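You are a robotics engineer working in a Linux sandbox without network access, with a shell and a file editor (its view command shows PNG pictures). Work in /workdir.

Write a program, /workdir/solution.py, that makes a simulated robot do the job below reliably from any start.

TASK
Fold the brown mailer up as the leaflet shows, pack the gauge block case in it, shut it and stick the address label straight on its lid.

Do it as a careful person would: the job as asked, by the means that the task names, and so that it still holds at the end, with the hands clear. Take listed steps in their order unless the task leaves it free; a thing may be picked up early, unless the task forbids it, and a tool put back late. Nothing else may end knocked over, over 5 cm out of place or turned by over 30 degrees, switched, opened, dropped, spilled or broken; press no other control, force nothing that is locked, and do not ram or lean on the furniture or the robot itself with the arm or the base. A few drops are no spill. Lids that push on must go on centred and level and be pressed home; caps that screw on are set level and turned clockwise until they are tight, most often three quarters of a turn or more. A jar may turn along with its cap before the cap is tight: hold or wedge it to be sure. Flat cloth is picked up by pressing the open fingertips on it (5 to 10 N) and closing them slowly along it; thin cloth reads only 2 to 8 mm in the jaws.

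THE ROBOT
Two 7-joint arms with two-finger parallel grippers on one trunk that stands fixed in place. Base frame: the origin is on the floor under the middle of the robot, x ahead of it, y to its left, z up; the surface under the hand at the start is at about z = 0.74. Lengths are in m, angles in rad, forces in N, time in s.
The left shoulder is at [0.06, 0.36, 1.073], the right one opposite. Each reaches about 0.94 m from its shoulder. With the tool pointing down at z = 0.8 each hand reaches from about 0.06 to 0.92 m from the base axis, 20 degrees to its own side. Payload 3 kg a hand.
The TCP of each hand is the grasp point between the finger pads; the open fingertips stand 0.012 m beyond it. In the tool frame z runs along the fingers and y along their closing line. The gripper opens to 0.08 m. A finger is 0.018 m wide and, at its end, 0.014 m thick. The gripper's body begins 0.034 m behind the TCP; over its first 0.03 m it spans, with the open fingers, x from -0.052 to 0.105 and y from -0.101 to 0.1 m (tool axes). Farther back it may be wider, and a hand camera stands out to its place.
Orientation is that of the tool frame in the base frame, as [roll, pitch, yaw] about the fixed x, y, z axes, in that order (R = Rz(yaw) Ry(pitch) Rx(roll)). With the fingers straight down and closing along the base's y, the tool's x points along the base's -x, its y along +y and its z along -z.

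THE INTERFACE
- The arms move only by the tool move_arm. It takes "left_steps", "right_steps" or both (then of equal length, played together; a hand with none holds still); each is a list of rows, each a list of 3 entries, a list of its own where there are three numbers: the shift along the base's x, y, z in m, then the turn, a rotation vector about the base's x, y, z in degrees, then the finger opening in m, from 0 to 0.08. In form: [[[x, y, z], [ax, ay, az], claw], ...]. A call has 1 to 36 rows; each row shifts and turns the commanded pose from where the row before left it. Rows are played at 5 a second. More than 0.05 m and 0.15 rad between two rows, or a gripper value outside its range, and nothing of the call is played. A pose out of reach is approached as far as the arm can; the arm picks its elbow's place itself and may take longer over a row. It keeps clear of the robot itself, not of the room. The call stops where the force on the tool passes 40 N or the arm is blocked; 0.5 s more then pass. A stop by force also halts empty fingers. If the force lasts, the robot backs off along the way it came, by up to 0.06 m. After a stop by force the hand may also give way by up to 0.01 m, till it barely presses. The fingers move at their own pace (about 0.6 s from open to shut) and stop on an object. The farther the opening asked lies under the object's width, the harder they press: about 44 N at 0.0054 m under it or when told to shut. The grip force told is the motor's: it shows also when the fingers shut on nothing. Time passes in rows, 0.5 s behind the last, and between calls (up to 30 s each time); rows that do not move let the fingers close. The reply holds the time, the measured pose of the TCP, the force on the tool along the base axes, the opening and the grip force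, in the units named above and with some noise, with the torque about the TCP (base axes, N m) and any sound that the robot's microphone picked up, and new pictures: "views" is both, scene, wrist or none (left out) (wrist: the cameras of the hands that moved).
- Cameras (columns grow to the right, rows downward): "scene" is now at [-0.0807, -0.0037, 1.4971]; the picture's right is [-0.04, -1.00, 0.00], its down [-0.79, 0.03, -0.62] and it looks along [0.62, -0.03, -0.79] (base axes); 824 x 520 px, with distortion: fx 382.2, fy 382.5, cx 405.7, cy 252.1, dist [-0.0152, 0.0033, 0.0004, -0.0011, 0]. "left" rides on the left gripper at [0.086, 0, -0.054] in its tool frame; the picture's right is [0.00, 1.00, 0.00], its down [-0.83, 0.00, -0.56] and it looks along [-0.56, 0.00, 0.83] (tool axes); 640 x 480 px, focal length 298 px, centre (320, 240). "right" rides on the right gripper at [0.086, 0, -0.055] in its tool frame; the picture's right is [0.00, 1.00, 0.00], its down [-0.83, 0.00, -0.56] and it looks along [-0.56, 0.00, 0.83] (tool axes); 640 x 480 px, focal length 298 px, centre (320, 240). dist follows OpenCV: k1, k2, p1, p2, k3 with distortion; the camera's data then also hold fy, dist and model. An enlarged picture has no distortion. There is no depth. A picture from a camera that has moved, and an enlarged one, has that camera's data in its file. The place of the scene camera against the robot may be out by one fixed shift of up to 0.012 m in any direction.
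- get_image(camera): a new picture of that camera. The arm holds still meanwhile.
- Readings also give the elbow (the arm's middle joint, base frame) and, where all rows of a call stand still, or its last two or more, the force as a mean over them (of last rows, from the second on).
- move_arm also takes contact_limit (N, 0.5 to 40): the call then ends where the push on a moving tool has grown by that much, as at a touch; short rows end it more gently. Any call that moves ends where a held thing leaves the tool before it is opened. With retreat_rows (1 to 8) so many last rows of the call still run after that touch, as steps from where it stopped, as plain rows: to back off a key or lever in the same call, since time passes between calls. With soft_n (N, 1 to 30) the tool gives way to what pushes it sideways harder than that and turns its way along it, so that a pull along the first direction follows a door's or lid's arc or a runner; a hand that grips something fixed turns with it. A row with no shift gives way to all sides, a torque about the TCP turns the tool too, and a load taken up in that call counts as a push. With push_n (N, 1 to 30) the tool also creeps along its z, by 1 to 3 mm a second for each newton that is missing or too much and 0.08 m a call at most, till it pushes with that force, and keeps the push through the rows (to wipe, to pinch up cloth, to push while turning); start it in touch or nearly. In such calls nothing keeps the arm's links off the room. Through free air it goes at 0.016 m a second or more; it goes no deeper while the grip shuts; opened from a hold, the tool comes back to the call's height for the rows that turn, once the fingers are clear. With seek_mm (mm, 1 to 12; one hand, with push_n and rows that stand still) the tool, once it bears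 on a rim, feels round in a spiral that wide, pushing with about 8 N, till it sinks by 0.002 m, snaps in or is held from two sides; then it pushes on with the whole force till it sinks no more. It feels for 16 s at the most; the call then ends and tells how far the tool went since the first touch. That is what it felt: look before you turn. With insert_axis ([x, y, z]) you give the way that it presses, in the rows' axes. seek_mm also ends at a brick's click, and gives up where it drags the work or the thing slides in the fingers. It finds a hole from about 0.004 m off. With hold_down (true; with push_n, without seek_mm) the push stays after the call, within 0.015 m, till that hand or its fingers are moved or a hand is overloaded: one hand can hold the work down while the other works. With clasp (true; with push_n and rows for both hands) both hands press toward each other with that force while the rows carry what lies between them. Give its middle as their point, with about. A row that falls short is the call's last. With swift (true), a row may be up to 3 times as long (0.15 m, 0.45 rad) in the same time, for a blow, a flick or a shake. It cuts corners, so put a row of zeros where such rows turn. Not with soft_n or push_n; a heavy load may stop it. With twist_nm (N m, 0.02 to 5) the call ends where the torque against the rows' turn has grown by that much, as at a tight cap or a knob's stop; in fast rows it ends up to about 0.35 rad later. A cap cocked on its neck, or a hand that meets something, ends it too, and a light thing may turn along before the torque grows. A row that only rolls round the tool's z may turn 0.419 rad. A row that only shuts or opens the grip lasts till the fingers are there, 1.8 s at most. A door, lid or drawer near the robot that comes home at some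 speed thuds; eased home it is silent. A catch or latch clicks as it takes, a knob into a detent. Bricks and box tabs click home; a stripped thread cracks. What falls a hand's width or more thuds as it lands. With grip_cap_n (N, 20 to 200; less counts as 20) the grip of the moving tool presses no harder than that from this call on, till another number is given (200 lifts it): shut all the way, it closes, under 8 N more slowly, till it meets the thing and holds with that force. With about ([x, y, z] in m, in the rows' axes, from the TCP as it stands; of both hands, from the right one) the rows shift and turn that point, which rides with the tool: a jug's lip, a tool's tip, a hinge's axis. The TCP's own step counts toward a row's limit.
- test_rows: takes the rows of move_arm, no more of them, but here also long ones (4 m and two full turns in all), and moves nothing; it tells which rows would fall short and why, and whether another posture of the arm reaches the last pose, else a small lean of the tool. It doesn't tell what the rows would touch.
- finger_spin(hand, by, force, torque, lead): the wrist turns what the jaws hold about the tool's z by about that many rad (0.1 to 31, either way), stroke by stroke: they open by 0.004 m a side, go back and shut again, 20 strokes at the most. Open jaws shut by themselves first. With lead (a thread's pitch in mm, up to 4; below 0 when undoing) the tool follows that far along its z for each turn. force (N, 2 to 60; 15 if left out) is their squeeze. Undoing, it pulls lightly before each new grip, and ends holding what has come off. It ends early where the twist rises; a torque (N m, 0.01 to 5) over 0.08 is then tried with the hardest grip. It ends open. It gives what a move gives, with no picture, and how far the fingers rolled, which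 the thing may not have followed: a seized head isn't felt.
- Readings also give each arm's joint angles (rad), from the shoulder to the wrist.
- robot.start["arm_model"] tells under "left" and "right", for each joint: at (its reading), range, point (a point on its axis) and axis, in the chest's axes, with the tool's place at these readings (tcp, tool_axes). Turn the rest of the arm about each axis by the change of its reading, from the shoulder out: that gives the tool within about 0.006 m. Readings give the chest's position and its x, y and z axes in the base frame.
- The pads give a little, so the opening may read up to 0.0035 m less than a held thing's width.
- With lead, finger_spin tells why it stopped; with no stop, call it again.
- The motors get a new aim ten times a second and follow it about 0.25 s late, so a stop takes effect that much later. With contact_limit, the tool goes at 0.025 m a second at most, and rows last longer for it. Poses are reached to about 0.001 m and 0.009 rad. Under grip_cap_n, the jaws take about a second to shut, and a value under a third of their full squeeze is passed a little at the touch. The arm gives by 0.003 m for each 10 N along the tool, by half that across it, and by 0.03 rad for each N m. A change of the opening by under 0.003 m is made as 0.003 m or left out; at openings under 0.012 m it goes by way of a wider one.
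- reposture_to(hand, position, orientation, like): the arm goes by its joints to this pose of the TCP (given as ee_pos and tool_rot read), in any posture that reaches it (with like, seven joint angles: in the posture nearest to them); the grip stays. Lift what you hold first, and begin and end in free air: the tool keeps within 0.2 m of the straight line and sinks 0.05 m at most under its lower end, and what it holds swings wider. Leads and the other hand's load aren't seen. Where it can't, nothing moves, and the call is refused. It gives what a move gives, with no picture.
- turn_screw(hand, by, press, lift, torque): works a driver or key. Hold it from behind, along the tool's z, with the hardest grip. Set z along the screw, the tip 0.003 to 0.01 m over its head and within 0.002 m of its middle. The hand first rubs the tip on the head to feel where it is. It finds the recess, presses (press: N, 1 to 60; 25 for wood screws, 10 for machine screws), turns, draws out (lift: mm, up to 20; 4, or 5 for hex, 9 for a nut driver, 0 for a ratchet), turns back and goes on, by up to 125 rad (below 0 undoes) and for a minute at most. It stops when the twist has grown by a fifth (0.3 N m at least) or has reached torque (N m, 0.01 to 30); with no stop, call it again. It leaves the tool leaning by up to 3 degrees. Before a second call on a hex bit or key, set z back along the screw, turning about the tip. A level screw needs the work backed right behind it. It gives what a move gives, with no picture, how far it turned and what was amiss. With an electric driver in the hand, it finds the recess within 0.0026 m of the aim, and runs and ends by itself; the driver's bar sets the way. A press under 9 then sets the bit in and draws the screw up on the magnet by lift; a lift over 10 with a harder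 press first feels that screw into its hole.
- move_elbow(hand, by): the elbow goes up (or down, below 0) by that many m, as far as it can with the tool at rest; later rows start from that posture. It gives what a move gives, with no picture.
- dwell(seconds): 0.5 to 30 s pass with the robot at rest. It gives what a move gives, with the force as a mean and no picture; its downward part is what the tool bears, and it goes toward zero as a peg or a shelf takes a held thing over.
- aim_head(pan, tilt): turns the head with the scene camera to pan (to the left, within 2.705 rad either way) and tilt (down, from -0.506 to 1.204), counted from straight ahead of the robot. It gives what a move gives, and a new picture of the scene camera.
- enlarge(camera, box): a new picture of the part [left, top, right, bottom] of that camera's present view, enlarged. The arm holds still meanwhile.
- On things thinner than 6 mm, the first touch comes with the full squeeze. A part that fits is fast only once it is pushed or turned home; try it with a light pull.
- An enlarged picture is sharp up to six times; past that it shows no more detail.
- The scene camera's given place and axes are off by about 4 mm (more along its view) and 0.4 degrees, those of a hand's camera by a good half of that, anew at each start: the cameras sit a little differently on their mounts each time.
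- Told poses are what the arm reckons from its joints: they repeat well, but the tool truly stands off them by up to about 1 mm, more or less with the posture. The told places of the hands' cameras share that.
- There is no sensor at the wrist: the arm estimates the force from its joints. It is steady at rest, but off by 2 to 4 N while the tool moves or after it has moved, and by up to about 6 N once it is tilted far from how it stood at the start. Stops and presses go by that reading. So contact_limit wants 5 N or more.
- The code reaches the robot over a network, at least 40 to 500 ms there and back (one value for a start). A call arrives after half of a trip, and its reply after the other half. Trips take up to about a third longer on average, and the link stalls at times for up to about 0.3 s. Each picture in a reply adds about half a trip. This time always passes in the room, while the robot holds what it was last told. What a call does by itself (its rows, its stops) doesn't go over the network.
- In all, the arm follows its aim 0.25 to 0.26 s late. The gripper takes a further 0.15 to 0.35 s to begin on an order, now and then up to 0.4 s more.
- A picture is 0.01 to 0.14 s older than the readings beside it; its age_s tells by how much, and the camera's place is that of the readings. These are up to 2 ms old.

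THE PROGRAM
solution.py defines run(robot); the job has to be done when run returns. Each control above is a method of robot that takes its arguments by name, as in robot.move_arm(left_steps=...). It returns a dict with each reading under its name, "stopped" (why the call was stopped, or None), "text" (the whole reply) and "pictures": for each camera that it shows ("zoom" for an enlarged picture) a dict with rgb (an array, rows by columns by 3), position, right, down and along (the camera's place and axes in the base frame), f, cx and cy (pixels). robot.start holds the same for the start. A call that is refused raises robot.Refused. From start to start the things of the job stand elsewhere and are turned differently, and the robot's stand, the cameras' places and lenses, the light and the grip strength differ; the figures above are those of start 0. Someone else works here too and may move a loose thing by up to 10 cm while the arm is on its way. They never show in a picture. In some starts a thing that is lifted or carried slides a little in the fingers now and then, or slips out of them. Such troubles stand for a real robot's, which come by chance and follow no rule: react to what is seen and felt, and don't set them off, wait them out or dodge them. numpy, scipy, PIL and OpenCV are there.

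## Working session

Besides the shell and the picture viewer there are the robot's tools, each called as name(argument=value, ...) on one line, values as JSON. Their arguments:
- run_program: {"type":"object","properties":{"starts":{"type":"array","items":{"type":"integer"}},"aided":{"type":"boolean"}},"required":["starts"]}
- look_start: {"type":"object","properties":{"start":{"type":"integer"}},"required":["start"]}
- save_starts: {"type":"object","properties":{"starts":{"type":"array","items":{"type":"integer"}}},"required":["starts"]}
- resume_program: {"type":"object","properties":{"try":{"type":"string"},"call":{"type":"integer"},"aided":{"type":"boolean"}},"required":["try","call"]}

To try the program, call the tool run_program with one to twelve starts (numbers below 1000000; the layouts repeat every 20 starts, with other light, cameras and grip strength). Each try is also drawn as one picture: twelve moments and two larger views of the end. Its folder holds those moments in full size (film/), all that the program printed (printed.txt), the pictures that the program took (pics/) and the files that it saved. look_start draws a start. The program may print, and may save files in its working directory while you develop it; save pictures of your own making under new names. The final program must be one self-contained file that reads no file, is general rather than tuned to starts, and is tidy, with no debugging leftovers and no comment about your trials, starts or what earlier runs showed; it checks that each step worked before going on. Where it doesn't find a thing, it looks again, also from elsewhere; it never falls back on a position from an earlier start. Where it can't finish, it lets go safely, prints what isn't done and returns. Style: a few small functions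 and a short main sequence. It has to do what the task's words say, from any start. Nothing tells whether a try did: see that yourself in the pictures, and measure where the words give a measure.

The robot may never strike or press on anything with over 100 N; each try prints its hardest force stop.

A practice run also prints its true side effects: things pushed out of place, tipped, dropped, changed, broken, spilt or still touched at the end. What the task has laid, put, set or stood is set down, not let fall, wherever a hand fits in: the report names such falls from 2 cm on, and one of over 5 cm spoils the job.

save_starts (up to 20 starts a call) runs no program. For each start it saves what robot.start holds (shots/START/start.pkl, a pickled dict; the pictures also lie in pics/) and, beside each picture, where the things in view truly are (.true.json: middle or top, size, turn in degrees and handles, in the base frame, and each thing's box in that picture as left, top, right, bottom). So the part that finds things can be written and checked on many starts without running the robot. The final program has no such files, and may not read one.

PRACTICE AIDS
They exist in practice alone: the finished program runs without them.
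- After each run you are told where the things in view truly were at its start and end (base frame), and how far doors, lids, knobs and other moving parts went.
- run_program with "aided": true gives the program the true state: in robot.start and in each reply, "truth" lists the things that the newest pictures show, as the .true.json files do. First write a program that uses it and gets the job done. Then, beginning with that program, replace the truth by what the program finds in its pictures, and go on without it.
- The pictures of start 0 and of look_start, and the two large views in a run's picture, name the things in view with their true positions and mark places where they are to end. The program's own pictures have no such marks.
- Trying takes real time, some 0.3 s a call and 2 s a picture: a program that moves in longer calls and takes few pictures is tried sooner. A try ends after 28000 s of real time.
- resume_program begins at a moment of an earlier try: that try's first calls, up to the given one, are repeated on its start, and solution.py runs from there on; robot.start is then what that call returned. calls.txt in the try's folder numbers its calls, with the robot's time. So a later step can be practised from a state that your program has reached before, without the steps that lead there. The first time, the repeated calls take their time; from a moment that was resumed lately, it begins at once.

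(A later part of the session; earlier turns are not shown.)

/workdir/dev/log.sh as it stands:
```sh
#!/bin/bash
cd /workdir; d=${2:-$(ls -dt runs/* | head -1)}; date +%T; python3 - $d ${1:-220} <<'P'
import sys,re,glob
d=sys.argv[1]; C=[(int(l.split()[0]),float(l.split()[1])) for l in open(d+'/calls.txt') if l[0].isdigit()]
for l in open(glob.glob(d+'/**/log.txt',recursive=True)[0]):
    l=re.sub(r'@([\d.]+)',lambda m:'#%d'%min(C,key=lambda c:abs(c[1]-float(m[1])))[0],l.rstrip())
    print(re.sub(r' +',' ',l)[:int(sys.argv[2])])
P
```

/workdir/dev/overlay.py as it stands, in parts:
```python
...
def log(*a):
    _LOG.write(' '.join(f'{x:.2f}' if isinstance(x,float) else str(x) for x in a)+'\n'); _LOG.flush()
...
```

run_program(starts=[21,22,23,25,28,29,30,34], aided=true)

```text
start 21: the program ran to its end; ended at 1356 s after 742 calls; force stops 2, the hardest at 42 N; side effects: none; picture: runs/079_start21/film.png
truly, at the start (base frame, m): brown mailer middle [0.543, -0.071, 0.741], turned -87.0 degrees; gauge block case middle [0.679, -0.288, 0.752], turned -70.0 degrees; brown mailer inside top [0.547, -0.071, 0.743], turned -87.0 degrees; address label middle [0.659, 0.144, 0.815], turned -92.0 degrees; brown mailer right inner wall middle [0.553, -0.239, 0.741], turned to 0.0 degrees (shut 90.0, open 0.0); brown mailer right wall top middle [0.551, -0.212, 0.741], turned to 0.0 degrees (shut 90.0, open 0.0); brown mailer right outer wall middle [0.55, -0.184, 0.741], turned to -0.0 degrees (shut 90.0, open 0.0); small round plug gauge middle [0.58, -0.457, 0.786], turned -90.0 degrees; brown mailer left inner wall middle [0.533, 0.097, 0.741], turned to 0.0 degrees (shut 90.0, open 0.0); brown mailer right back ear middle [0.625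, -0.174, 0.741], turned to 0.0 degrees (shut 90.0, open 0.0); square plug gauge middle [0.524, -0.457, 0.786], turned -90.0 degrees; brown mailer right front ear middle [0.474, -0.183, 0.741], turned to -0.0 degrees (shut 90.0, open 0.0); brown mailer left wall top middle [0.534, 0.07, 0.741], turned to 0.0 degrees (shut 90.0, open 0.0); triangle plug gauge middle [0.636, -0.457, 0.786], turned -90.0 degrees; brown mailer left outer wall middle [0.536, 0.042, 0.741], turned to -0.0 degrees (shut 90.0, open 0.0); label feeder middle [0.702, 0.142, 0.777], turned -92.0 degrees
truly, at the end (base frame, m): brown mailer middle [0.519, -0.023, 0.741], turned -70.0 degrees; gauge block case middle [0.527, -0.02, 0.755], turned -76.0 degrees; address label middle [0.659, 0.144, 0.815], turned -92.0 degrees; brown mailer right lid wing middle [0.544, -0.096, 0.807], turned to 90.9 degrees (shut 90.0, open 0.0); brown mailer tuck flap middle [0.471, -0.04, 0.844], turned to 52.1 degrees (shut 90.0, open 0.0); brown mailer right wall top middle [0.548, -0.103, 0.791], turned to 80.7 degrees (shut 90.0, open 0.0); brown mailer left lid wing middle [0.493, 0.048, 0.807], turned to 91.8 degrees (shut 90.0, open 0.0); brown mailer left wall top middle [0.491, 0.057, 0.791], turned to 77.6 degrees (shut 90.0, open 0.0); brown mailer lid middle [0.529, -0.02, 0.82], turned to 52.6 degrees (shut 90.0, open 0.0); brown mailer right outer wall middle [0.549, -0.107, 0.766], turned to 89.5 degrees (shut 90.0, open 0.0); brown mailer right inner wall middle [0.547, -0.1, 0.767], turned to 98.4 degrees (shut 90.0, open 0.0); brown mailer left outer wall middle [0.49, 0.06, 0.766], turned to 89.6 degrees (shut 90.0, open 0.0); brown mailer left inner wall middle [0.492, 0.054, 0.768], turned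 to 101.4 degrees (shut 90.0, open 0.0); label feeder middle [0.702, 0.142, 0.777], turned -92.0 degrees; brown mailer left front ear middle [0.463, 0.047, 0.764], turned to 89.5 degrees (shut 90.0, open 0.0); brown mailer front wall middle [0.47, -0.041, 0.766], turned to 90.7 degrees (shut 90.0, open 0.0)
truly, parts that move: brown mailer right inner wall turns from 90 (shut) to 0 (open) degrees: 0 at the start, 0 to 110.2 on the way, 98.4 at the end; brown mailer right wall top turns from 90 (shut) to 0 (open) degrees: 0 at the start, -0.7 to 98.7 on the way, 80.7 at the end; brown mailer right outer wall turns from 90 (shut) to 0 (open) degrees: -0 at the start, -0.1 to 90.5 on the way, 89.5 at the end; brown mailer left inner wall turns from 90 (shut) to 0 (open) degrees: 0 at the start, 0 to 130.3 on the way, 101.4 at the end; brown mailer right back ear turns from 90 (shut) to 0 (open) degrees: 0 at the start, -27.8 to 152.1 on the way, 89.4 at the end; brown mailer right front ear turns from 90 (shut) to 0 (open) degrees: -0 at the start, -42.9 to 152.3 on the way, 89.4 at the end; brown mailer left wall top turns from 90 (shut) to 0 (open) degrees: 0 at the start, -0.7 to 79.8 on the way, 77.6 at the end; brown mailer left outer wall turns from 90 (shut) to 0 (open) degrees: -0 at the start, -0 to 90.7 on the way, 89.6 at the end

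start 22: the program ran to its end; ended at 1174 s after 671 calls; force stops 5, the hardest at 43 N; side effects: none; picture: runs/079_start22/film.png
truly, at the start (base frame, m): brown mailer middle [0.54, -0.134, 0.741], turned -63.0 degrees; gauge block case middle [0.811, -0.262, 0.752], turned 168.0 degrees; brown mailer inside top [0.544, -0.133, 0.743], turned -63.0 degrees; address label middle [0.688, 0.26, 0.815], turned -79.0 degrees; small round plug gauge middle [0.58, -0.357, 0.786], turned -90.0 degrees; triangle plug gauge middle [0.636, -0.357, 0.786], turned -90.0 degrees; square plug gauge middle [0.524, -0.357, 0.786], turned -90.0 degrees; large round plug gauge middle [0.692, -0.357, 0.786], turned -90.0 degrees; gauge holder middle [0.608, -0.357, 0.748], turned -90.0 degrees; brown mailer right inner wall middle [0.618, -0.284, 0.741], turned to 0.0 degrees (shut 90.0, open 0.0); brown mailer right wall top middle [0.605, -0.259, 0.741], turned to 0.0 degrees (shut 90.0, open 0.0); brown mailer right outer wall middle [0.592, -0.235, 0.741], turned to -0.0 degrees (shut 90.0, open 0.0); brown mailer right front ear middle [0.523, -0.265, 0.741], turned to -0.0 degrees (shut 90.0, open 0.0); brown mailer right back ear middle [0.657, -0.195, 0.741], turned to 0.0 degrees (shut 90.0, open 0.0); label feeder middle [0.731, 0.268, 0.777], turned -79.0 degrees; valve block middle [0.598, -0.512, 0.753], turned -90.0 degrees
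truly, at the end (base frame, m): brown mailer middle [0.535, 0.036, 0.741], turned -90.0 degrees; gauge block case middle [0.811, -0.262, 0.752], turned 168.0 degrees; brown mailer inside top [0.539, 0.036, 0.743], turned -90.0 degrees; address label middle [0.688, 0.26, 0.815], turned -79.0 degrees; brown mailer left lid wing middle [0.59, 0.131, 0.843], turned to 0.1 degrees (shut 90.0, open 0.0); brown mailer right lid wing middle [0.589, -0.058, 0.843], turned to 0.4 degrees (shut 90.0, open 0.0); brown mailer tuck flap middle [0.591, 0.036, 0.913], turned to 0.8 degrees (shut 90.0, open 0.0); brown mailer right inner wall middle [0.535, -0.069, 0.801], turned to 12.0 degrees (shut 90.0, open 0.0); brown mailer right wall top middle [0.535, -0.085, 0.779], turned to 70.7 degrees (shut 90.0, open 0.0); brown mailer left wall top middle [0.535, 0.121, 0.791], turned to 85.7 degrees (shut 90.0, open 0.0); brown mailer lid middle [0.59, 0.036, 0.841], turned to -0.2 degrees (shut 90.0, open 0.0); brown mailer left outer wall middle [0.535, 0.125, 0.766], turned to 89.4 degrees (shut 90.0, open 0.0); brown mailer left back ear middle [0.566, 0.121, 0.765], turned to 89.4 degrees (shut 90.0, open 0.0); brown mailer left inner wall middle [0.535, 0.118, 0.767], turned to 93.5 degrees (shut 90.0, open 0.0); brown mailer right outer wall middle [0.535, -0.07, 0.759], turned to 44.8 degrees (shut 90.0, open 0.0); brown mailer right back ear middle [0.566, -0.049, 0.765], turned to 89.2 degrees (shut 90.0, open 0.0)
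truly, parts that move: brown mailer right inner wall turns from 90 (shut) to 0 (open) degrees: 0 at the start, 0 to 99.4 on the way, 12 at the end; brown mailer right wall top turns from 90 (shut) to 0 (open) degrees: 0 at the start, -0.6 to 107.4 on the way, 70.7 at the end; brown mailer right outer wall turns from 90 (shut) to 0 (open) degrees: -0 at the start, -0 to 90.4 on the way, 44.8 at the end; brown mailer right front ear turns from 90 (shut) to 0 (open) degrees: -0 at the start, -34.1 to 152.5 on the way, 89.4 at the end; brown mailer right back ear turns from 90 (shut) to 0 (open) degrees: 0 at the start, -25.3 to 151.7 on the way, 89.2 at the end; brown mailer front wall turns from 90 (shut) to 0 (open) degrees: 0 at the start, 0 to 148.1 on the way, 89.3 at the end; brown mailer left outer wall turns from 90 (shut) to 0 (open) degrees: -0 at the start, -0.1 to 90.6 on the way, 89.4 at the end; brown mailer left front ear turns from 90 (shut) to 0 (open) degrees: -0 at the start, -34.1 to 151.4 on the way, 89.4 at the end

start 23: the program ran to its end; ended at 1188 s after 641 calls; force stops 5, the hardest at 42 N; side effects: none; picture: runs/079_start23/film.png
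truly, at the start (base frame, m): brown mailer middle [0.439, 0.055, 0.741], turned -91.0 degrees; gauge block case middle [0.638, -0.16, 0.752], turned 154.0 degrees; brown mailer inside top [0.443, 0.054, 0.743], turned -91.0 degrees; address label middle [0.587, 0.318, 0.815], turned -95.0 degrees; large round plug gauge middle [0.592, -0.357, 0.786], turned -90.0 degrees; triangle plug gauge middle [0.536, -0.357, 0.786], turned -90.0 degrees; label feeder middle [0.629, 0.314, 0.777], turned -95.0 degrees; small round plug gauge middle [0.48, -0.357, 0.786], turned -90.0 degrees; brown mailer right lid wing middle [0.591, -0.043, 0.741], turned to 0.0 degrees (shut 90.0, open 0.0); brown mailer left inner wall middle [0.442, 0.223, 0.741], turned to 0.0 degrees (shut 90.0, open 0.0); brown mailer left wall top middle [0.441, 0.195, 0.741], turned to 0.0 degrees (shut 90.0, open 0.0); gauge holder middle [0.508, -0.357, 0.748], turned -90.0 degrees; brown mailer right back ear middle [0.512, -0.054, 0.741], turned to 0.0 degrees (shut 90.0, open 0.0); brown mailer left back ear middle [0.516, 0.161, 0.741], turned to 0.0 degrees (shut 90.0, open 0.0); mailer leaflet middle [0.859, -0.004, 0.873], turned -83.0 degrees; brown mailer left outer wall middle [0.441, 0.168, 0.741], turned to -0.0 degrees (shut 90.0, open 0.0)
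truly, at the end (base frame, m): brown mailer middle [0.482, 0.051, 0.741], turned -90.0 degrees; gauge block case middle [0.638, -0.16, 0.752], turned 154.0 degrees; brown mailer inside top [0.486, 0.051, 0.743], turned -90.0 degrees; address label middle [0.587, 0.318, 0.815], turned -95.0 degrees; brown mailer left lid wing middle [0.535, 0.146, 0.843], turned to 0.0 degrees (shut 90.0, open 0.0); brown mailer right lid wing middle [0.536, -0.043, 0.843], turned to 0.4 degrees (shut 90.0, open 0.0); brown mailer tuck flap middle [0.536, 0.051, 0.913], turned to 0.8 degrees (shut 90.0, open 0.0); brown mailer right inner wall middle [0.482, -0.053, 0.796], turned to 29.5 degrees (shut 90.0, open 0.0); brown mailer left wall top middle [0.481, 0.137, 0.791], turned to 82.5 degrees (shut 90.0, open 0.0); brown mailer right wall top middle [0.482, -0.072, 0.777], turned to 67.5 degrees (shut 90.0, open 0.0); brown mailer lid middle [0.535, 0.052, 0.841], turned to -0.1 degrees (shut 90.0, open 0.0); brown mailer left outer wall middle [0.481, 0.14, 0.766], turned to 89.4 degrees (shut 90.0, open 0.0); label feeder middle [0.629, 0.314, 0.777], turned -95.0 degrees; brown mailer left back ear middle [0.512, 0.137, 0.765], turned to 89.4 degrees (shut 90.0, open 0.0); brown mailer left inner wall middle [0.481, 0.133, 0.767], turned to 96.6 degrees (shut 90.0, open 0.0); brown mailer right back ear middle [0.512, -0.034, 0.765], turned to 88.7 degrees (shut 90.0, open 0.0)
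truly, parts that move: brown mailer right lid wing turns from 90 (shut) to 0 (open) degrees: 0 at the start, 0 to 0.6 on the way, 0.4 at the end; brown mailer left inner wall turns from 90 (shut) to 0 (open) degrees: 0 at the start, 0 to 126.8 on the way, 96.6 at the end; brown mailer left wall top turns from 90 (shut) to 0 (open) degrees: 0 at the start, -0.6 to 84.2 on the way, 82.5 at the end; brown mailer right back ear turns from 90 (shut) to 0 (open) degrees: 0 at the start, -27.8 to 151.6 on the way, 88.7 at the end; brown mailer left back ear turns from 90 (shut) to 0 (open) degrees: 0 at the start, -27.8 to 151.8 on the way, 89.4 at the end; brown mailer left outer wall turns from 90 (shut) to 0 (open) degrees: -0 at the start, -0 to 90.5 on the way, 89.4 at the end; brown mailer right inner wall turns from 90 (shut) to 0 (open) degrees: 0 at the start, 0 to 128.1 on the way, 29.5 at the end; brown mailer left front ear turns from 90 (shut) to 0 (open) degrees: -0 at the start, -40.7 to 153.7 on the way, 89.4 at the end

start 25: the program ran to its end; ended at 837 s after 434 calls; force stops 0; side effects: none; picture: runs/079_start25/film.png
truly, at the start (base frame, m): brown mailer middle [0.49, -0.062, 0.741], turned -137.0 degrees; gauge block case middle [0.575, -0.328, 0.752], turned 11.0 degrees; brown mailer inside top [0.493, -0.065, 0.743], turned -137.0 degrees; address label middle [0.639, 0.133, 0.815], turned -96.0 degrees; label feeder middle [0.681, 0.129, 0.777], turned -96.0 degrees; brown mailer right lid wing middle [0.524, -0.239, 0.741], turned to 0.0 degrees (shut 90.0, open 0.0); brown mailer tuck flap middle [0.641, -0.227, 0.741], turned to -0.0 degrees (shut 90.0, open 0.0); brown mailer lid middle [0.593, -0.174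, 0.741], turned to -0.0 degrees (shut 90.0, open 0.0); brown mailer left inner wall middle [0.614, 0.052, 0.741], turned to 0.0 degrees (shut 90.0, open 0.0); triangle plug gauge middle [0.586, -0.507, 0.786], turned -90.0 degrees; small round plug gauge middle [0.53, -0.507, 0.786], turned -90.0 degrees; large round plug gauge middle [0.642, -0.507, 0.786], turned -90.0 degrees; brown mailer left wall top middle [0.594, 0.034, 0.741], turned to 0.0 degrees (shut 90.0, open 0.0); brown mailer right back ear middle [0.462, -0.19, 0.741], turned to 0.0 degrees (shut 90.0, open 0.0); brown mailer left front ear middle [0.518, 0.067, 0.741], turned to -0.0 degrees (shut 90.0, open 0.0); square plug gauge middle [0.474, -0.507, 0.786], turned -90.0 degrees
truly, at the end (base frame, m): brown mailer middle [0.45, 0.125, 0.742], turned -90.0 degrees; gauge block case middle [0.575, -0.328, 0.752], turned 11.0 degrees; brown mailer inside top [0.454, 0.125, 0.743], turned -90.0 degrees; address label middle [0.639, 0.133, 0.815], turned -96.0 degrees; brown mailer right lid wing middle [0.518, 0.031, 0.841], turned to 0.4 degrees (shut 90.0, open 0.0); brown mailer left lid wing middle [0.518, 0.22, 0.841], turned to 0.0 degrees (shut 90.0, open 0.0); brown mailer tuck flap middle [0.528, 0.125, 0.911], turned to 1.0 degrees (shut 90.0, open 0.0); brown mailer lid middle [0.518, 0.125, 0.84], turned to 0.5 degrees (shut 90.0, open 0.0); brown mailer right back ear middle [0.484, 0.04, 0.768], turned to 88.3 degrees (shut 90.0, open 0.0); brown mailer left back ear middle [0.484, 0.211, 0.768], turned to 88.3 degrees (shut 90.0, open 0.0); brown mailer right front ear middle [0.412, 0.041, 0.77], turned to 90.3 degrees (shut 90.0, open 0.0); brown mailer left inner wall middle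 [0.45, 0.294, 0.741], turned to 0.5 degrees (shut 90.0, open 0.0); brown mailer right inner wall middle [0.449, -0.043, 0.742], turned to 0.5 degrees (shut 90.0, open 0.0); brown mailer left wall top middle [0.45, 0.266, 0.741], turned to -0.5 degrees (shut 90.0, open 0.0); brown mailer right wall top middle [0.45, -0.016, 0.742], turned to -0.6 degrees (shut 90.0, open 0.0); brown mailer left front ear middle [0.386, 0.232, 0.762], turned to -13.2 degrees (shut 90.0, open 0.0)
truly, parts that move: brown mailer right lid wing turns from 90 (shut) to 0 (open) degrees: 0 at the start, 0 to 0.5 on the way, 0.4 at the end; brown mailer tuck flap turns from 90 (shut) to 0 (open) degrees: -0 at the start, -0 to 1.3 on the way, 1 at the end; brown mailer lid turns from 90 (shut) to 0 (open) degrees: -0 at the start, -0 to 7.1 on the way, 0.5 at the end; brown mailer left inner wall turns from 90 (shut) to 0 (open) degrees: 0 at the start, 0 to 0.7 on the way, 0.5 at the end; brown mailer left wall top turns from 90 (shut) to 0 (open) degrees: 0 at the start, -0.7 to 0.1 on the way, -0.5 at the end; brown mailer right back ear turns from 90 (shut) to 0 (open) degrees: 0 at the start, -25.6 to 151.2 on the way, 88.3 at the end; brown mailer left front ear turns from 90 (shut) to 0 (open) degrees: -0 at the start, -29.1 to 0.2 on the way, -13.2 at the end; brown mailer back wall turns from 90 (shut) to 0 (open) degrees: -0 at the start, -0 to 147.1 on the way, 80.7 at the end

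start 28: the program ran to its end; ended at 671 s after 323 calls; force stops 0; side effects: none; picture: runs/079_start28/film.png
truly, at the start (base frame, m): brown mailer middle [0.374, -0.068, 0.741], turned -80.0 degrees; gauge block case middle [0.532, -0.291, 0.752], turned -147.0 degrees; brown mailer inside top [0.378, -0.068, 0.743], turned -80.0 degrees; address label middle [0.497, 0.179, 0.815], turned -92.0 degrees; brown mailer right inner wall middle [0.402, -0.234, 0.741], turned to 0.0 degrees (shut 90.0, open 0.0); triangle plug gauge middle [0.486, -0.457, 0.786], turned -90.0 degrees; brown mailer right wall top middle [0.397, -0.207, 0.741], turned to 0.0 degrees (shut 90.0, open 0.0); small round plug gauge middle [0.43, -0.457, 0.786], turned -90.0 degrees; brown mailer right back ear middle [0.466, -0.162, 0.741], turned to 0.0 degrees (shut 90.0, open 0.0); brown mailer right outer wall middle [0.393, -0.18, 0.741], turned to -0.0 degrees (shut 90.0, open 0.0); large round plug gauge middle [0.542, -0.457, 0.786], turned -90.0 degrees; mailer leaflet middle [0.81, -0.011, 0.873], turned -90.0 degrees; square plug gauge middle [0.374, -0.457, 0.786], turned -90.0 degrees; brown mailer right lid wing middle [0.541, -0.136, 0.741], turned to 0.0 degrees (shut 90.0, open 0.0); label feeder middle [0.54, 0.178, 0.777], turned -92.0 degrees; gauge holder middle [0.458, -0.457, 0.748], turned -90.0 degrees
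truly, at the end (base frame, m): brown mailer middle [0.371, 0.16, 0.742], turned -96.0 degrees; gauge block case middle [0.532, -0.291, 0.752], turned -147.0 degrees; brown mailer inside top [0.375, 0.159, 0.743], turned -96.0 degrees; address label middle [0.497, 0.179, 0.815], turned -92.0 degrees; brown mailer right lid wing middle [0.427, 0.058, 0.842], turned to 0.4 degrees (shut 90.0, open 0.0); brown mailer left lid wing middle [0.448, 0.246, 0.842], turned to 0.0 degrees (shut 90.0, open 0.0); brown mailer right back ear middle [0.395, 0.071, 0.768], turned to 89.1 degrees (shut 90.0, open 0.0); brown mailer right front ear middle [0.331, 0.079, 0.766], turned to 91.1 degrees (shut 90.0, open 0.0); brown mailer right inner wall middle [0.353, -0.008, 0.742], turned to 0.6 degrees (shut 90.0, open 0.0); brown mailer right wall top middle [0.356, 0.019, 0.742], turned to -0.6 degrees (shut 90.0, open 0.0); brown mailer right outer wall middle [0.358, 0.047, 0.742], turned to 0.0 degrees (shut 90.0, open 0.0); brown mailer tuck flap middle [0.448, 0.151, 0.911], turned to 0.5 degrees (shut 90.0, open 0.0); brown mailer lid middle [0.437, 0.152, 0.84], turned to -0.5 degrees (shut 90.0, open 0.0); brown mailer left back ear middle [0.413, 0.241, 0.768], turned to 87.8 degrees (shut 90.0, open 0.0); brown mailer front wall middle [0.317, 0.165, 0.766], turned to 87.2 degrees (shut 90.0, open 0.0); brown mailer back wall middle [0.426, 0.154, 0.766], turned to 81.8 degrees (shut 90.0, open 0.0)
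truly, parts that move: brown mailer right inner wall turns from 90 (shut) to 0 (open) degrees: 0 at the start, 0 to 0.8 on the way, 0.6 at the end; brown mailer right wall top turns from 90 (shut) to 0 (open) degrees: 0 at the start, -0.7 to 0 on the way, -0.6 at the end; brown mailer right back ear turns from 90 (shut) to 0 (open) degrees: 0 at the start, -29.6 to 153.3 on the way, 89.1 at the end; brown mailer right outer wall turns from 90 (shut) to 0 (open) degrees: -0 at the start, -0.1 to 3.7 on the way, 0 at the end; brown mailer right lid wing turns from 90 (shut) to 0 (open) degrees: 0 at the start, 0 to 0.5 on the way, 0.4 at the end; brown mailer right front ear turns from 90 (shut) to 0 (open) degrees: -0 at the start, -35.3 to 154.8 on the way, 91.1 at the end; brown mailer back wall turns from 90 (shut) to 0 (open) degrees: -0 at the start, -0 to 148.7 on the way, 81.8 at the end; brown mailer front wall turns from 90 (shut) to 0 (open) degrees: 0 at the start, 0 to 148.5 on the way, 87.2 at the end

start 29: the program ran to its end; ended at 556 s after 338 calls; force stops 0; side effects: none; picture: runs/079_start29/film.png
truly, at the start (base frame, m): brown mailer middle [0.529, -0.085, 0.741], turned -100.0 degrees; gauge block case middle [0.665, -0.314, 0.752], turned -58.0 degrees; brown mailer inside top [0.533, -0.085, 0.743], turned -100.0 degrees; address label middle [0.628, 0.197, 0.815], turned -92.0 degrees; square plug gauge middle [0.524, -0.457, 0.786], turned -90.0 degrees; small round plug gauge middle [0.58, -0.457, 0.786], turned -90.0 degrees; brown mailer right inner wall middle [0.499, -0.25, 0.741], turned to 0.0 degrees (shut 90.0, open 0.0); triangle plug gauge middle [0.636, -0.457, 0.786], turned -90.0 degrees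; brown mailer right wall top middle [0.504, -0.223, 0.741], turned to 0.0 degrees (shut 90.0, open 0.0); label feeder middle [0.671, 0.196, 0.777], turned -92.0 degrees; brown mailer right outer wall middle [0.509, -0.196, 0.741], turned to -0.0 degrees (shut 90.0, open 0.0); gauge holder middle [0.608, -0.457, 0.748], turned -90.0 degrees; brown mailer left inner wall middle [0.56, 0.081, 0.741], turned to 0.0 degrees (shut 90.0, open 0.0); brown mailer right back ear middle [0.584, -0.204, 0.741], turned to 0.0 degrees (shut 90.0, open 0.0); brown mailer left wall top middle [0.555, 0.054, 0.741], turned to 0.0 degrees (shut 90.0, open 0.0); large round plug gauge middle [0.692, -0.457, 0.786], turned -90.0 degrees
truly, at the end (base frame, m): brown mailer middle [0.519, -0.04, 0.794], turned -72.0 degrees; gauge block case middle [0.665, -0.314, 0.752], turned -58.0 degrees; brown mailer inside top [0.522, -0.04, 0.791], turned -72.0 degrees; address label middle [0.628, 0.197, 0.815], turned -92.0 degrees; square plug gauge middle [0.524, -0.457, 0.786], turned -90.0 degrees; small round plug gauge middle [0.58, -0.457, 0.786], turned -90.0 degrees; triangle plug gauge middle [0.636, -0.457, 0.786], turned -90.0 degrees; gauge holder middle [0.608, -0.457, 0.748], turned -90.0 degrees; brown mailer right front ear middle [0.553, -0.142, 0.862], turned to -18.2 degrees (shut 90.0, open 0.0); brown mailer right inner wall middle [0.572, -0.2, 0.792], turned to -0.1 degrees (shut 90.0, open 0.0); brown mailer right wall top middle [0.564, -0.174, 0.792], turned to -0.1 degrees (shut 90.0, open 0.0); large round plug gauge middle [0.692, -0.457, 0.786], turned -90.0 degrees; brown mailer left inner wall middle [0.466, 0.119, 0.796], turned to 0.4 degrees (shut 90.0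, open 0.0); valve block middle [0.598, -0.612, 0.753], turned -90.0 degrees; brown mailer right outer wall middle [0.555, -0.148, 0.792], turned to 0.1 degrees (shut 90.0, open 0.0); brown mailer left front ear middle [0.486, 0.06, 0.865], turned to -18.3 degrees (shut 90.0, open 0.0)
truly, parts that move: brown mailer right inner wall turns from 90 (shut) to 0 (open) degrees: 0 at the start, -0.1 to 0 on the way, -0.1 at the end; brown mailer right wall top turns from 90 (shut) to 0 (open) degrees: 0 at the start, -0.1 to 0 on the way, -0.1 at the end; brown mailer right outer wall turns from 90 (shut) to 0 (open) degrees: -0 at the start, -0 to 3.2 on the way, 0.1 at the end; brown mailer left inner wall turns from 90 (shut) to 0 (open) degrees: 0 at the start, 0 to 0.7 on the way, 0.4 at the end; brown mailer right back ear turns from 90 (shut) to 0 (open) degrees: 0 at the start, -26.6 to 151.6 on the way, 88.7 at the end; brown mailer left wall top turns from 90 (shut) to 0 (open) degrees: 0 at the start, -0.6 to 0 on the way, -0.6 at the end; brown mailer right front ear turns from 90 (shut) to 0 (open) degrees: -0 at the start, -39.7 to -0 on the way, -18.2 at the end; brown mailer right lid wing turns from 90 (shut) to 0 (open) degrees: 0 at the start, 0 to 0.6 on the way, 0.5 at the end

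start 30: the program ran to its end; ended at 185 s after 94 calls; force stops 0; side effects: none; picture: runs/079_start30/film.png
truly, at the start (base frame, m): brown mailer middle [0.404, 0.087, 0.741], turned -114.0 degrees; gauge block case middle [0.518, -0.189, 0.752], turned 150.0 degrees; brown mailer inside top [0.408, 0.086, 0.743], turned -114.0 degrees; address label middle [0.54, 0.242, 0.815], turned -74.0 degrees; large round plug gauge middle [0.542, -0.357, 0.786], turned -90.0 degrees; triangle plug gauge middle [0.486, -0.357, 0.786], turned -90.0 degrees; label feeder middle [0.581, 0.254, 0.777], turned -74.0 degrees; small round plug gauge middle [0.43, -0.357, 0.786], turned -90.0 degrees; brown mailer left inner wall middle [0.472, 0.241, 0.741], turned to 0.0 degrees (shut 90.0, open 0.0); brown mailer left wall top middle [0.461, 0.216, 0.741], turned to 0.0 degrees (shut 90.0, open 0.0); brown mailer right lid wing middle [0.507, -0.061, 0.741], turned to 0.0 degrees (shut 90.0, open 0.0); brown mailer left outer wall middle [0.45, 0.191, 0.741], turned to -0.0 degrees (shut 90.0, open 0.0); brown mailer left front ear middle [0.378, 0.216, 0.741], turned to -0.0 degrees (shut 90.0, open 0.0); gauge holder middle [0.458, -0.357, 0.748], turned -90.0 degrees; mailer leaflet middle [0.82, -0.052, 0.873], turned -94.0 degrees; brown mailer left back ear middle [0.517, 0.155, 0.741], turned to 0.0 degrees (shut 90.0, open 0.0)
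truly, at the end (base frame, m): brown mailer middle [0.329, -0.019, 0.742], turned -85.0 degrees; gauge block case middle [0.518, -0.189, 0.752], turned 150.0 degrees; brown mailer inside top [0.333, -0.019, 0.743], turned -85.0 degrees; address label middle [0.54, 0.242, 0.815], turned -74.0 degrees; brown mailer right front ear middle [0.263, -0.133, 0.742], turned to 0.0 degrees (shut 90.0, open 0.0); brown mailer right inner wall middle [0.344, -0.187, 0.742], turned to 0.1 degrees (shut 90.0, open 0.0); brown mailer right wall top middle [0.342, -0.16, 0.742], turned to -0.0 degrees (shut 90.0, open 0.0); brown mailer right outer wall middle [0.339, -0.132, 0.742], turned to -0.0 degrees (shut 90.0, open 0.0); brown mailer right back ear middle [0.414, -0.12, 0.742], turned to 0.0 degrees (shut 90.0, open 0.0); brown mailer front wall middle [0.253, -0.026, 0.742], turned to 0.0 degrees (shut 90.0, open 0.0); square plug gauge middle [0.374, -0.357, 0.786], turned -90.0 degrees; brown mailer back wall middle [0.406, -0.012, 0.742], turned to 0.0 degrees (shut 90.0, open 0.0); small round plug gauge middle [0.43, -0.357, 0.786], turned -90.0 degrees; brown mailer right lid wing middle [0.491, -0.1, 0.742], turned to 0.0 degrees (shut 90.0, open 0.0); gauge holder middle [0.458, -0.357, 0.748], turned -90.0 degrees; brown mailer left front ear middle [0.244, 0.081, 0.742], turned to 0.0 degrees (shut 90.0, open 0.0)
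truly, parts that move: brown mailer left inner wall turns from 90 (shut) to 0 (open) degrees: 0 at the start, 0 to 0 on the way, 0 at the end; brown mailer left wall top turns from 90 (shut) to 0 (open) degrees: 0 at the start, 0 to 0.2 on the way, 0.2 at the end; brown mailer right lid wing turns from 90 (shut) to 0 (open) degrees: 0 at the start, 0 to 0 on the way, 0 at the end; brown mailer left outer wall turns from 90 (shut) to 0 (open) degrees: -0 at the start, -0 to -0 on the way, -0 at the end; brown mailer left front ear turns from 90 (shut) to 0 (open) degrees: -0 at the start, -0 to -0 on the way, 0 at the end; brown mailer left back ear turns from 90 (shut) to 0 (open) degrees: 0 at the start, 0 to 0 on the way, 0 at the end; brown mailer tuck flap turns from 90 (shut) to 0 (open) degrees: -0 at the start, -0 to -0 on the way, 0 at the end; brown mailer right back ear turns from 90 (shut) to 0 (open) degrees: 0 at the start, 0 to 0 on the way, 0 at the end

start 34: the program ran to its end; ended at 1242 s after 691 calls; force stops 1, the hardest at 40 N; side effects: none; picture: runs/079_start34/film.png
truly, at the start (base frame, m): brown mailer middle [0.388, -0.163, 0.741], turned -94.0 degrees; gauge block case middle [0.67, -0.329, 0.752], turned 71.0 degrees; brown mailer inside top [0.392, -0.163, 0.743], turned -94.0 degrees; address label middle [0.556, 0.138, 0.815], turned -88.0 degrees; label feeder middle [0.599, 0.139, 0.777], turned -88.0 degrees; brown mailer left inner wall middle [0.4, 0.005, 0.741], turned to 0.0 degrees (shut 90.0, open 0.0); brown mailer right back ear middle [0.456, -0.276, 0.741], turned to 0.0 degrees (shut 90.0, open 0.0); small round plug gauge middle [0.48, -0.507, 0.786], turned -90.0 degrees; brown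 mailer left wall top middle [0.398, -0.022, 0.741], turned to 0.0 degrees (shut 90.0, open 0.0); brown mailer left back ear middle [0.471, -0.061, 0.741], turned to 0.0 degrees (shut 90.0, open 0.0); square plug gauge middle [0.424, -0.507, 0.786], turned -90.0 degrees; brown mailer right lid wing middle [0.534, -0.268, 0.741], turned to 0.0 degrees (shut 90.0, open 0.0); brown mailer right inner wall middle [0.376, -0.331, 0.741], turned to 0.0 degrees (shut 90.0, open 0.0); brown mailer right wall top middle [0.378, -0.303, 0.741], turned to 0.0 degrees (shut 90.0, open 0.0); brown mailer right outer wall middle [0.38, -0.275, 0.741], turned to 0.0 degrees (shut 90.0, open 0.0); triangle plug gauge middle [0.536, -0.507, 0.786], turned -90.0 degrees
truly, at the end (base frame, m): brown mailer middle [0.497, -0.002, 0.741], turned -72.0 degrees; gauge block case middle [0.671, -0.33, 0.752], turned 70.0 degrees; brown mailer inside top [0.501, -0.001, 0.743], turned -72.0 degrees; address label middle [0.559, 0.14, 0.815], turned -87.0 degrees; brown mailer tuck flap middle [0.492, -0.004, 0.899], turned to 0.7 degrees (shut 90.0, open 0.0); brown mailer right lid wing middle [0.533, -0.071, 0.828], turned to 91.5 degrees (shut 90.0, open 0.0); brown mailer left lid wing middle [0.484, 0.073, 0.828], turned to 94.1 degrees (shut 90.0, open 0.0); brown mailer right wall top middle [0.524, -0.083, 0.791], turned to 86.2 degrees (shut 90.0, open 0.0); label feeder middle [0.602, 0.142, 0.777], turned -87.0 degrees; brown mailer lid middle [0.524, 0.007, 0.836], turned to 27.4 degrees (shut 90.0, open 0.0); brown mailer left wall top middle [0.47, 0.078, 0.791], turned to 87.8 degrees (shut 90.0, open 0.0); brown mailer right outer wall middle [0.525, -0.086, 0.766], turned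 to 89.4 degrees (shut 90.0, open 0.0); brown mailer right inner wall middle [0.523, -0.08, 0.767], turned to 92.9 degrees (shut 90.0, open 0.0); brown mailer left outer wall middle [0.469, 0.082, 0.766], turned to 89.4 degrees (shut 90.0, open 0.0); brown mailer left inner wall middle [0.471, 0.075, 0.767], turned to 91.4 degrees (shut 90.0, open 0.0); brown mailer left front ear middle [0.441, 0.069, 0.765], turned to 89.4 degrees (shut 90.0, open 0.0)
truly, parts that move: brown mailer left inner wall turns from 90 (shut) to 0 (open) degrees: 0 at the start, 0 to 100 on the way, 91.4 at the end; brown mailer right back ear turns from 90 (shut) to 0 (open) degrees: 0 at the start, -28 to 151.4 on the way, 89.4 at the end; brown mailer left wall top turns from 90 (shut) to 0 (open) degrees: 0 at the start, -0.7 to 90.3 on the way, 87.8 at the end; brown mailer left back ear turns from 90 (shut) to 0 (open) degrees: 0 at the start, -28 to 150.6 on the way, 89.4 at the end; brown mailer right lid wing turns from 90 (shut) to 0 (open) degrees: 0 at the start, 0 to 155.8 on the way, 91.5 at the end; brown mailer right inner wall turns from 90 (shut) to 0 (open) degrees: 0 at the start, 0 to 135.6 on the way, 92.9 at the end; brown mailer right wall top turns from 90 (shut) to 0 (open) degrees: 0 at the start, -0.7 to 88.1 on the way, 86.2 at the end; brown mailer right outer wall turns from 90 (shut) to 0 (open) degrees: 0 at the start, 0 to 90.6 on the way, 89.4 at the end
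```

```bash
cd /workdir; cat > dev/bad.sh <<'E'
#!/bin/bash
# bad.sh run width starts...: only the unusual lines
r=$1; w=$2; shift; shift; for s in "$@"; do echo == $s; dev/log.sh 400 runs/${r}_start$s | tail -n +2 | grep -v "^calib\|^located\|^ *\^\|^ *~\|^ File\|^$" | grep -v -E "^#[0-9]+ (raise|crease|fold (right|left) (back|front)).*err \[[^]]*\] F [0-9]+$" | sed 's/Trying to //; s/\.\([] ]\)/\1/g' | cut -c1-$w; done
E
chmod +x dev/bad.sh; dev/bad.sh 079 150 30 29 28 25 | awk 'BEGIN{p=""} {k=$0; gsub(/[-0-9.#]+/,"",k); if(seen[k]++<1) print}'
```

```text
== 30
#75 >> right hand out of reach, : row 2 (row 2: the arm would meet the robot's body; short by 0.018 m and 0.0 rad)
PRINT raise the front wall: right hand out of reach, approached as far as the arm can: row 2 (row 2: the a
 at raise_front:976 prepare:864 make_room:1267 look:1526 look:954 views:1514 [329 -19 -85] [-152.3 68.4 68.5] [-0.2 1.1 -0.9] [148.5 -73.3 50.1] [ 0.1
#91 >> right hand out of reach, : row 1 (row 1: joint 4 at its end (1 is at the shoulder); short by 0.01 m and 0.0 rad)
#94 FAILED raise front wall Traceback (most recent call last):
 v=_views(self); DEV['views']=v; return v
 self.link.play({hand: [hand.here.raised(HOVER)] for hand in self.hands.values()}, 30)
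 raise OutOfReach(line)
<run_path>.OutOfReach: right hand out of reach, approached as far as the arm can: row 1 (row 1: joint 4 at its end (1 is at the shoulder); short by 0.
END address label [-241.6 232.9 75 ] 11.00 0
END gauge block case [185.8 173.5 12 ] 235.00 0
END
#226 BOX JUMP [0.511, -0.045, 0.742] -69.00 -> [0.506, -0.046, 0.783] -69.00 [0.4584, -0.0248, 0.8406] [0.4005, -0.4201, 1.0404]
#227 >> heard: thud
 low share [591.3 -31.5 -67.4] 0.10 FW=61 BW=116 LBE=-12 LFE=-20 RBE=89 RFE=-19
PRINT fold the right front ear: the mailer is not to be seen in the shape it should have
 at fold_ear:1039 prepare:864 make_room:1267 FW=71 BW=74 LBE=-5 LFE=-18 RBE=89 RFE=-18 [519 -40 -72] [-535.7 -27.3 299.8] [ 0.2 0.2 -0.9] [ 250.4 -321
#337 FAILED fold right front ear FW=71 BW=74 LBE=-5 LFE=-18 RBE=89 RFE=-18 Traceback (most recent call last):
 job.look(step.folds)
 try: r=_look(self,changed)
 raise Trouble("the mailer is not to be seen in the shape it should have")
<run_path>.Trouble: the mailer is not to be seen in the shape it should have
END FW=71 BW=74 LBE=-5 LFE=-18 RBE=89 RFE=-18
 ease fold right front ear right 0.27 36
 ease fold left back ear left 0.10 13
#322 >> left hand out of reach, : row 5 (row 5: joint 1, 7 at its end (1 is at the shoulder); short by 0.018 m and 0.0 rad)
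#323 FAILED fold left back ear FW=87 BW=82 LBE=88 LFE=-16 RBE=89 RFE=91 Traceback (most recent call last):
<run_path>.OutOfReach: left hand out of reach, approached as far as the arm can: row 5 (row 5: joint 1, 7 at its end (1 is at the shoulder); short by 
 table right -2.00 [-1.2 -2.3 1.7]
 ease fold left front ear left -0.49 36
PRINT fold the left front ear: reposture_to was refused: it found no way there; nothing moved
 at fold_ear:1039 prepare:868 prepare:1485 prepare:370 FW=73 BW=81 LBE=88 LFE=-13 RBE=88 RFE=90 [450 125 -90] [-200.4 29.2 300.3] [-1.4 1.5 -1.2] [157
 at fold_ear:1039 prepare:868 prepare:1485 prepare:370 FW=73 BW=81 LBE=88 LFE=-13 RBE=88 RFE=90 [450 125 -90] [-200 29.3 300 ] [-1.4 0.4 -2.1] [157.3 
GAVE UP fold the left front ear
END gauge block case [453 125 12] 101.00 0
```

```bash
cd /workdir && dev/bad.sh 079 175 21 22 23 34 | grep -v "^PRINT\|^ [a-z_.]*[=(]\|^ try\|^ raise" | awk '{k=$0; gsub(/[-+0-9.#]+/,"",k); if($1=="==") delete seen; if(seen[k]++<2) print}'
```

```text
== 21
#406 >> heard: click, click
#417 roll left wall: LOW=90 LWT=78 LIW=101 err [ 0.5 0.5 -0.4] LIW101-11 F 29
 OVERRIDE
#441 >> stopped in row 10 (right hand): force at 42 N
 at roll_side:1071 seat_tabs:1080 FW=88 BW=88 LBE=89 LFE=89 LOW=90 LWT=78 LIW=101 RBE=90 RFE=90 ROW=90 RWT=70 RIW=110 [517 -41 -90] [-52.2 -54.5 38.3] [-3.6 2 -0.3] [ 84 -23.3
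#463 roll right wall: ROW=90 RWT=80 RIW=99 err [ 0.1 0.7 -0 ] LBE89+10 RIW99-9 F 19
 OVERRIDE
#491 fold right wing: RLW=91 err [-0 -0.1 -0.1] RBE89+9 F 9
#519 fold left wing: LLW=92 err [ 0.2 0.1 -0.2] RBE89+8 F 5
#542 pack case: moved err [0.2 0.3 0.1] LBE89+10 LFE89+10 F 3
 case near [-34.9 0.9 86.3] -70.00 0 w 80.10
 case up [-34.1 -0.3 25.9] -70.00 0 w 51.80
 case held [-35.1 -0.1 25.7] -81.00 38 w 51.80
#575 pack case: moved err [-0.2 0.5 0.1] LFE89+9 RFE89+7 F 4
#590 >> heard: click, click
#595 fold tuck flap: TF=63 err [0.1 0.6 0.2] LFE89+10 RFE89+7 F 11
#610 MOVED gauge block case [0.529, -0.02, 0.755] -76.00 -> [0.536, -0.018, 0.755] -77.00 0 [0.5414, -0.0167, 0.8293] [0.4674, -0.0417, 0.8223]
#613 >> stopped in row 12 (left hand): force at 41 N
 at shut_lid:1128 FW=89 BW=92 L=64 TF=65 LBE=89 LFE=90 LOW=90 LWT=78 LIW=101 LLW=92 RBE=89 RFE=89 ROW=90 RWT=80 RIW=98 RLW=91 [524 -22 -71] [ 0.8 19.5 83.4] [1.8 2.7 4.2] [ 0.
#617 MOVED gauge block case [0.535, -0.018, 0.755] -77.00 -> [0.531, -0.019, 0.755] -77.00 0 [0.5502, -0.0143, 0.8747] [0.4333, -0.0536, 0.8117]
#635 shut lid: L=37 TF=65 err [0 0.1 0 ] LIW101+10 RBE89+8 F 23
#661 shut lid: L=52 TF=56 err [ 0 0.3 -0.1] F 38
#687 shut lid: L=52 TF=56 err [-0.2 0.9 -0.6] LIW101+10 F 35
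#713 shut lid: L=53 TF=55 err [ 0.3 0.6 -0.6] LIW101+10 F 32
#739 shut lid: L=53 TF=52 err [ 0.6 0.3 -0.6] F 30
GAVE UP shut the lid
END address label [-109 188.7 75 ] -22.00 0
END gauge block case [-0.1 8.5 15 ] -6.00 0
END FW=91 BW=91 L=53 TF=52 LBE=89 LFE=90 LOW=90 LWT=78 LIW=101 LLW=92 RBE=89 RFE=89 ROW=90 RWT=81 RIW=98 RLW=91
== 22
 ease None left 0.26 1
 table right -0.60 [-2.1 -0.4 8.2]
#254 BOX JUMP [0.571, -0.04, 0.742] -90.00 -> [0.559, -0.038, 0.764] -91.00 [0.5281, -0.0042, 0.8403] [0.4004, -0.4199, 1.0395]
#255 BOX JUMP [0.559, -0.038, 0.764] -91.00 -> [0.552, -0.037, 0.742] -91.00 [0.5288, -0.0044, 0.9996] [0.4006, -0.4198, 1.0395]
#403 >> stopped in row 3 (left hand): the held thing left the tool
#412 >> heard: click, click
#423 roll left wall: LOW=89 LWT=86 LIW=93 err [0.8 0.1 0.2] LIW93-27 F 30
 OVERRIDE
#446 roll right wall: moved err [ 1.1 0.8 -0.1] LBE89+8 LFE89+9 F 3
 OVERRIDE
#470 >> stopped in row 12 (right hand): force at 40 N
 at roll_side:1071 seat_tabs:1080 FW=88 BW=88 LBE=89 LFE=89 LOW=89 LWT=86 LIW=93 RBE=90 RFE=90 ROW=90 RWT=79 RIW=88 [530 25 -90] [-51.2 -53.4 37.4] [-2.7 -2.7 0.3] [ 82 -23.9 
#492 roll right wall: ROW=51 RWT=55 RIW=54 err [ 1.2 0.1 -0.1] LBE89+8 F 16
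#514 >> stopped in row 9 (right hand): force at 43 N
 at roll_side:1070 FW=88 BW=88 LBE=89 LFE=89 LOW=89 LWT=86 LIW=93 RBE=92 RFE=93 ROW=50 RWT=86 RIW=32 [531 28 -90] [-55.6 -52.7 38.1] [-0.4 -1.4 0.2] [ 73.6 -21.3 59.8] [0.7 0.
#536 roll right wall: ROW=42 RWT=58 RIW=32 err [1.2 0.3 0 ] LBE89+8 LFE89+8 RIW32+18 F 21
 at roll_side:1070 FW=89 BW=89 LBE=89 LFE=89 LOW=89 LWT=86 LIW=93 RBE=96 RFE=96 ROW=49 RWT=100 RIW=16 [533 32 -90] [-56.1 -51.8 37.6] [-2.3 -2.3 0.6] [ 75 -21.8 59.1] [ 2.6 -0
#580 roll right wall: ROW=43 RWT=64 RIW=16 err [1.5 0.6 0.4] LBE89+8 LFE89+8 RIW16+9 F 16
 at roll_side:1070 FW=89 BW=89 LBE=89 LFE=89 LOW=89 LWT=86 LIW=93 RBE=99 RFE=99 ROW=46 RWT=106 RIW=11 [534 34 -90] [-55.8 -51.4 37.3] [-1.1 -1.6 0.8] [ 77.3 -21.5 58.1] [ 2.8 
#624 roll right wall: ROW=42 RWT=69 RIW=12 err [1 0.6 0.4] LBE89+8 LFE89+8 F 15
 at roll_side:1070 FW=89 BW=89 LBE=89 LFE=89 LOW=89 LWT=86 LIW=94 RBE=95 RFE=95 ROW=49 RWT=105 RIW=10 [536 37 -90] [-55.9 -51.4 37.6] [-2.6 0.4 1 ] [ 75.3 -21.2 59.3] [1.7 1 8
#668 roll right wall: ROW=45 RWT=71 RIW=12 err [ 1.6 0.9 -0 ] LBE89+8 RIW12+50 F 16
GAVE UP roll the right wall
END address label [-224 153 75] 11.00 0
END gauge block case [298 276 12] 258.00 0
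END FW=89 BW=89 LBE=89 LFE=89 LOW=89 LWT=86 LIW=94 RBE=89 RFE=89 ROW=45 RWT=71 RIW=12
== 23
#324 BOX JUMP [0.52, -0.019, 0.742] -111.00 -> [0.509, -0.015, 0.766] -110.00 [0.4935, 0.0281, 0.8406] [0.3999, -0.4199, 1.0399]
#325 BOX JUMP [0.509, -0.015, 0.766] -110.00 -> [0.501, -0.012, 0.741] -110.00 [0.4937, 0.0277, 1.0005] [0.4, -0.42, 1.0398]
#399 >> stopped in row 18 (left hand): the held thing left the tool
#409 >> heard: click, click
#420 roll left wall: LOW=89 LWT=83 LIW=96 err [ 1.2 -0.2 -0.2] LIW96-31 F 33
 OVERRIDE
#443 >> stopped in row 11 (right hand): the held thing left the tool
#446 >> stopped in row 14 (right hand): force at 41 N
 at roll_side:1071 seat_tabs:1080 FW=88 BW=88 LBE=89 LFE=89 LOW=89 LWT=83 LIW=96 RBE=90 RFE=90 ROW=90 RWT=59 RIW=120 [480 43 -90] [-52 -53.3 37.4] [ 0.3 -2.1 1.9] [ 85.8 -23.7
#468 roll right wall: ROW=52 RWT=33 RIW=73 err [ 1.3 -0.1 -0.5] LBE89+9 RIW73+18 F 11
 OVERRIDE
#484 >> stopped in row 5 (right hand): force at 42 N
 at roll_side:1070 FW=88 BW=89 LBE=89 LFE=89 LOW=89 LWT=83 LIW=96 RBE=89 RFE=91 ROW=68 RWT=77 RIW=38 [479 43 -90] [-52.1 -53.4 37.7] [-1.7 0.8 2.7] [ 67.7 -22.4 63.2] [ 1.1 -1
#506 roll right wall: ROW=52 RWT=50 RIW=40 err [ 1.3 -0.2 -0.7] LBE89+9 LFE89+10 RIW40+32 F 30
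 at roll_side:1070 FW=89 BW=89 LBE=89 LFE=89 LOW=89 LWT=83 LIW=96 RBE=96 RFE=97 ROW=49 RWT=92 RIW=26 [480 47 -90] [-55.7 -53 37.1] [-1.2 -0.1 2.2] [ 73.9 -22.8 59.4] [ 2.3 -1.
#550 roll right wall: ROW=42 RWT=60 RIW=31 err [1.1 0.1 0 ] LBE89+9 LFE89+9 RIW31+12 F 19
 at roll_side:1070 FW=89 BW=89 LBE=89 LFE=89 LOW=89 LWT=83 LIW=96 RBE=102 RFE=102 ROW=48 RWT=95 RIW=22 [481 49 -90] [-54.9 -53.4 37.1] [-3.2 -0.7 1.7] [ 73.8 -23.2 59.3] [ 0.3
#594 roll right wall: ROW=42 RWT=64 RIW=30 err [ 1.8 -0.3 0.1] LBE89+10 LFE89+9 F 15
 at roll_side:1070 FW=89 BW=89 LBE=89 LFE=89 LOW=90 LWT=82 LIW=97 RBE=107 RFE=106 ROW=41 RWT=98 RIW=22 [482 52 -90] [-56.1 -52.1 37.2] [-3.4 -1.2 1.2] [ 75.6 -22.3 58.5] [3 0.
#638 roll right wall: ROW=41 RWT=68 RIW=30 err [1.2 0.6 0.1] LBE89+9 F 16
GAVE UP roll the right wall
END address label [-267 105 75] -5.00 0
END gauge block case [211 156 12] 244.00 0
END FW=89 BW=90 LBE=89 LFE=89 LOW=89 LWT=82 LIW=97 RBE=89 RFE=90 ROW=41 RWT=68 RIW=30
== 34
 table left -2.00 [-0.1 0.9 0 ]
#281 fold left back ear: LBE=88 err [0.8 1.6 0.4] 0.68 F 20
 table left -2.00 [ 0.3 1.7 -1.3]
#376 >> stopped in row 11 (left hand): the held thing left the tool
#379 >> heard: click, click
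#379 >> stopped in row 11 (left hand): the held thing left the tool
#393 roll left wall: LOW=89 LWT=88 LIW=91 err [ 0.7 1.3 -0.4] LFE89+9 F 18
 OVERRIDE
#443 >> heard: click, click
#454 roll right wall: ROW=89 RWT=87 RIW=92 err [ 0.2 -0.3 -0 ] RBE89+8 F 28
 OVERRIDE
#482 fold right wing: RLW=92 err [0.3 0.1 0 ] RBE89+9 F 5
#510 fold left wing: LLW=94 err [0.1 0.6 0.1] F 7
#533 pack case: moved err [ 0.6 0.5 -0.2] LBE89+10 LFE89+10 F 4
#544 MOVED setting ring [0.913, -0.467, 0.746] -81.00 -> [0.907, -0.542, 0.747] -104.00 0 [0.4001, 0.4202, 1.0401] [0.6599, -0.3676, 1.0001]
#545 MOVED setting ring [0.907, -0.542, 0.747] -104.00 -> [0.913, -0.467, 0.746] -81.00 0 [0.4, 0.4201, 1.0401] [0.6529, -0.3882, 0.8204]
 case near [-33.1 3.5 85.8] 71.00 0 w 80.00
#551 >> stopped in row 5 (right hand): the held thing left the tool
 at pack_case:1333 FW=90 BW=90 LBE=89 LFE=89 LOW=89 LWT=88 LIW=91 LLW=94 RBE=89 RFE=89 ROW=89 RWT=86 RIW=93 RLW=92 [480 -23 -69] [-442.3 84.2 300.1] [ 2.6 -0.1 -2 ] [385.7 43.
#569 pack case: moved err [ 0.8 0.3 -0.2] LBE89+11 LFE89+10 F 4
#582 BOX JUMP [0.48, -0.023, 0.742] -69.00 -> [0.533, -0.001, 0.742] -64.00 [0.3998, 0.4199, 1.0402] [0.4786, -0.0381, 0.8945]
#582 >> stopped in row 32 (right hand): force at 40 N
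 at fold_tuck:1110 FW=90 BW=90 L=49 TF=2 LBE=89 LFE=89 LOW=89 LWT=88 LIW=91 LLW=94 RBE=89 RFE=89 ROW=89 RWT=86 RIW=93 RLW=92 [532 -1 -64] [-442.2 83.8 300.2] [-0.1 1.2 -1.3] [
#585 BOX JUMP [0.532, -0.001, 0.742] -64.00 -> [0.522, 0.008, 0.742] -70.00 [0.3995, 0.4198, 1.0404] [0.4758, -0.0384, 0.9001]
#589 MOVED label feeder [0.599, 0.139, 0.777] -88.00 -> [0.602, 0.142, 0.777] -87.00 0 [0.3999, 0.42, 1.0402] [0.3996, -0.4196, 1.0406]
#608 fold tuck flap: TF=1 err [ 0.8 0.6 -0.2] BW90+15 L26-27 TF1+24 LFE89+11 0.64 F 16
#628 fold tuck flap: TF=1 err [ 0.7 0.6 -0 ] LBE89+10 LFE89+9 F 5
#648 fold tuck flap: TF=1 err [ 0.6 1 -0.3] LBE89+10 LFE89+9 F 4
#668 fold tuck flap: TF=1 err [ 0.6 0.1 -0.2] LBE89+9 LFE89+9 F 4
#688 fold tuck flap: TF=1 err [0.3 0.2 0.1] LBE89+9 LFE89+9 F 4
GAVE UP fold the tuck flap
END address label [-115.9 102.8 75 ] -15.00 0
END gauge block case [365.7 64.1 12 ] 142.00 0
END FW=90 BW=90 L=27 LBE=89 LFE=89 LOW=89 LWT=88 LIW=91 LLW=94 RBE=89 RFE=89 ROW=89 RWT=86 RIW=93 RLW=92
```

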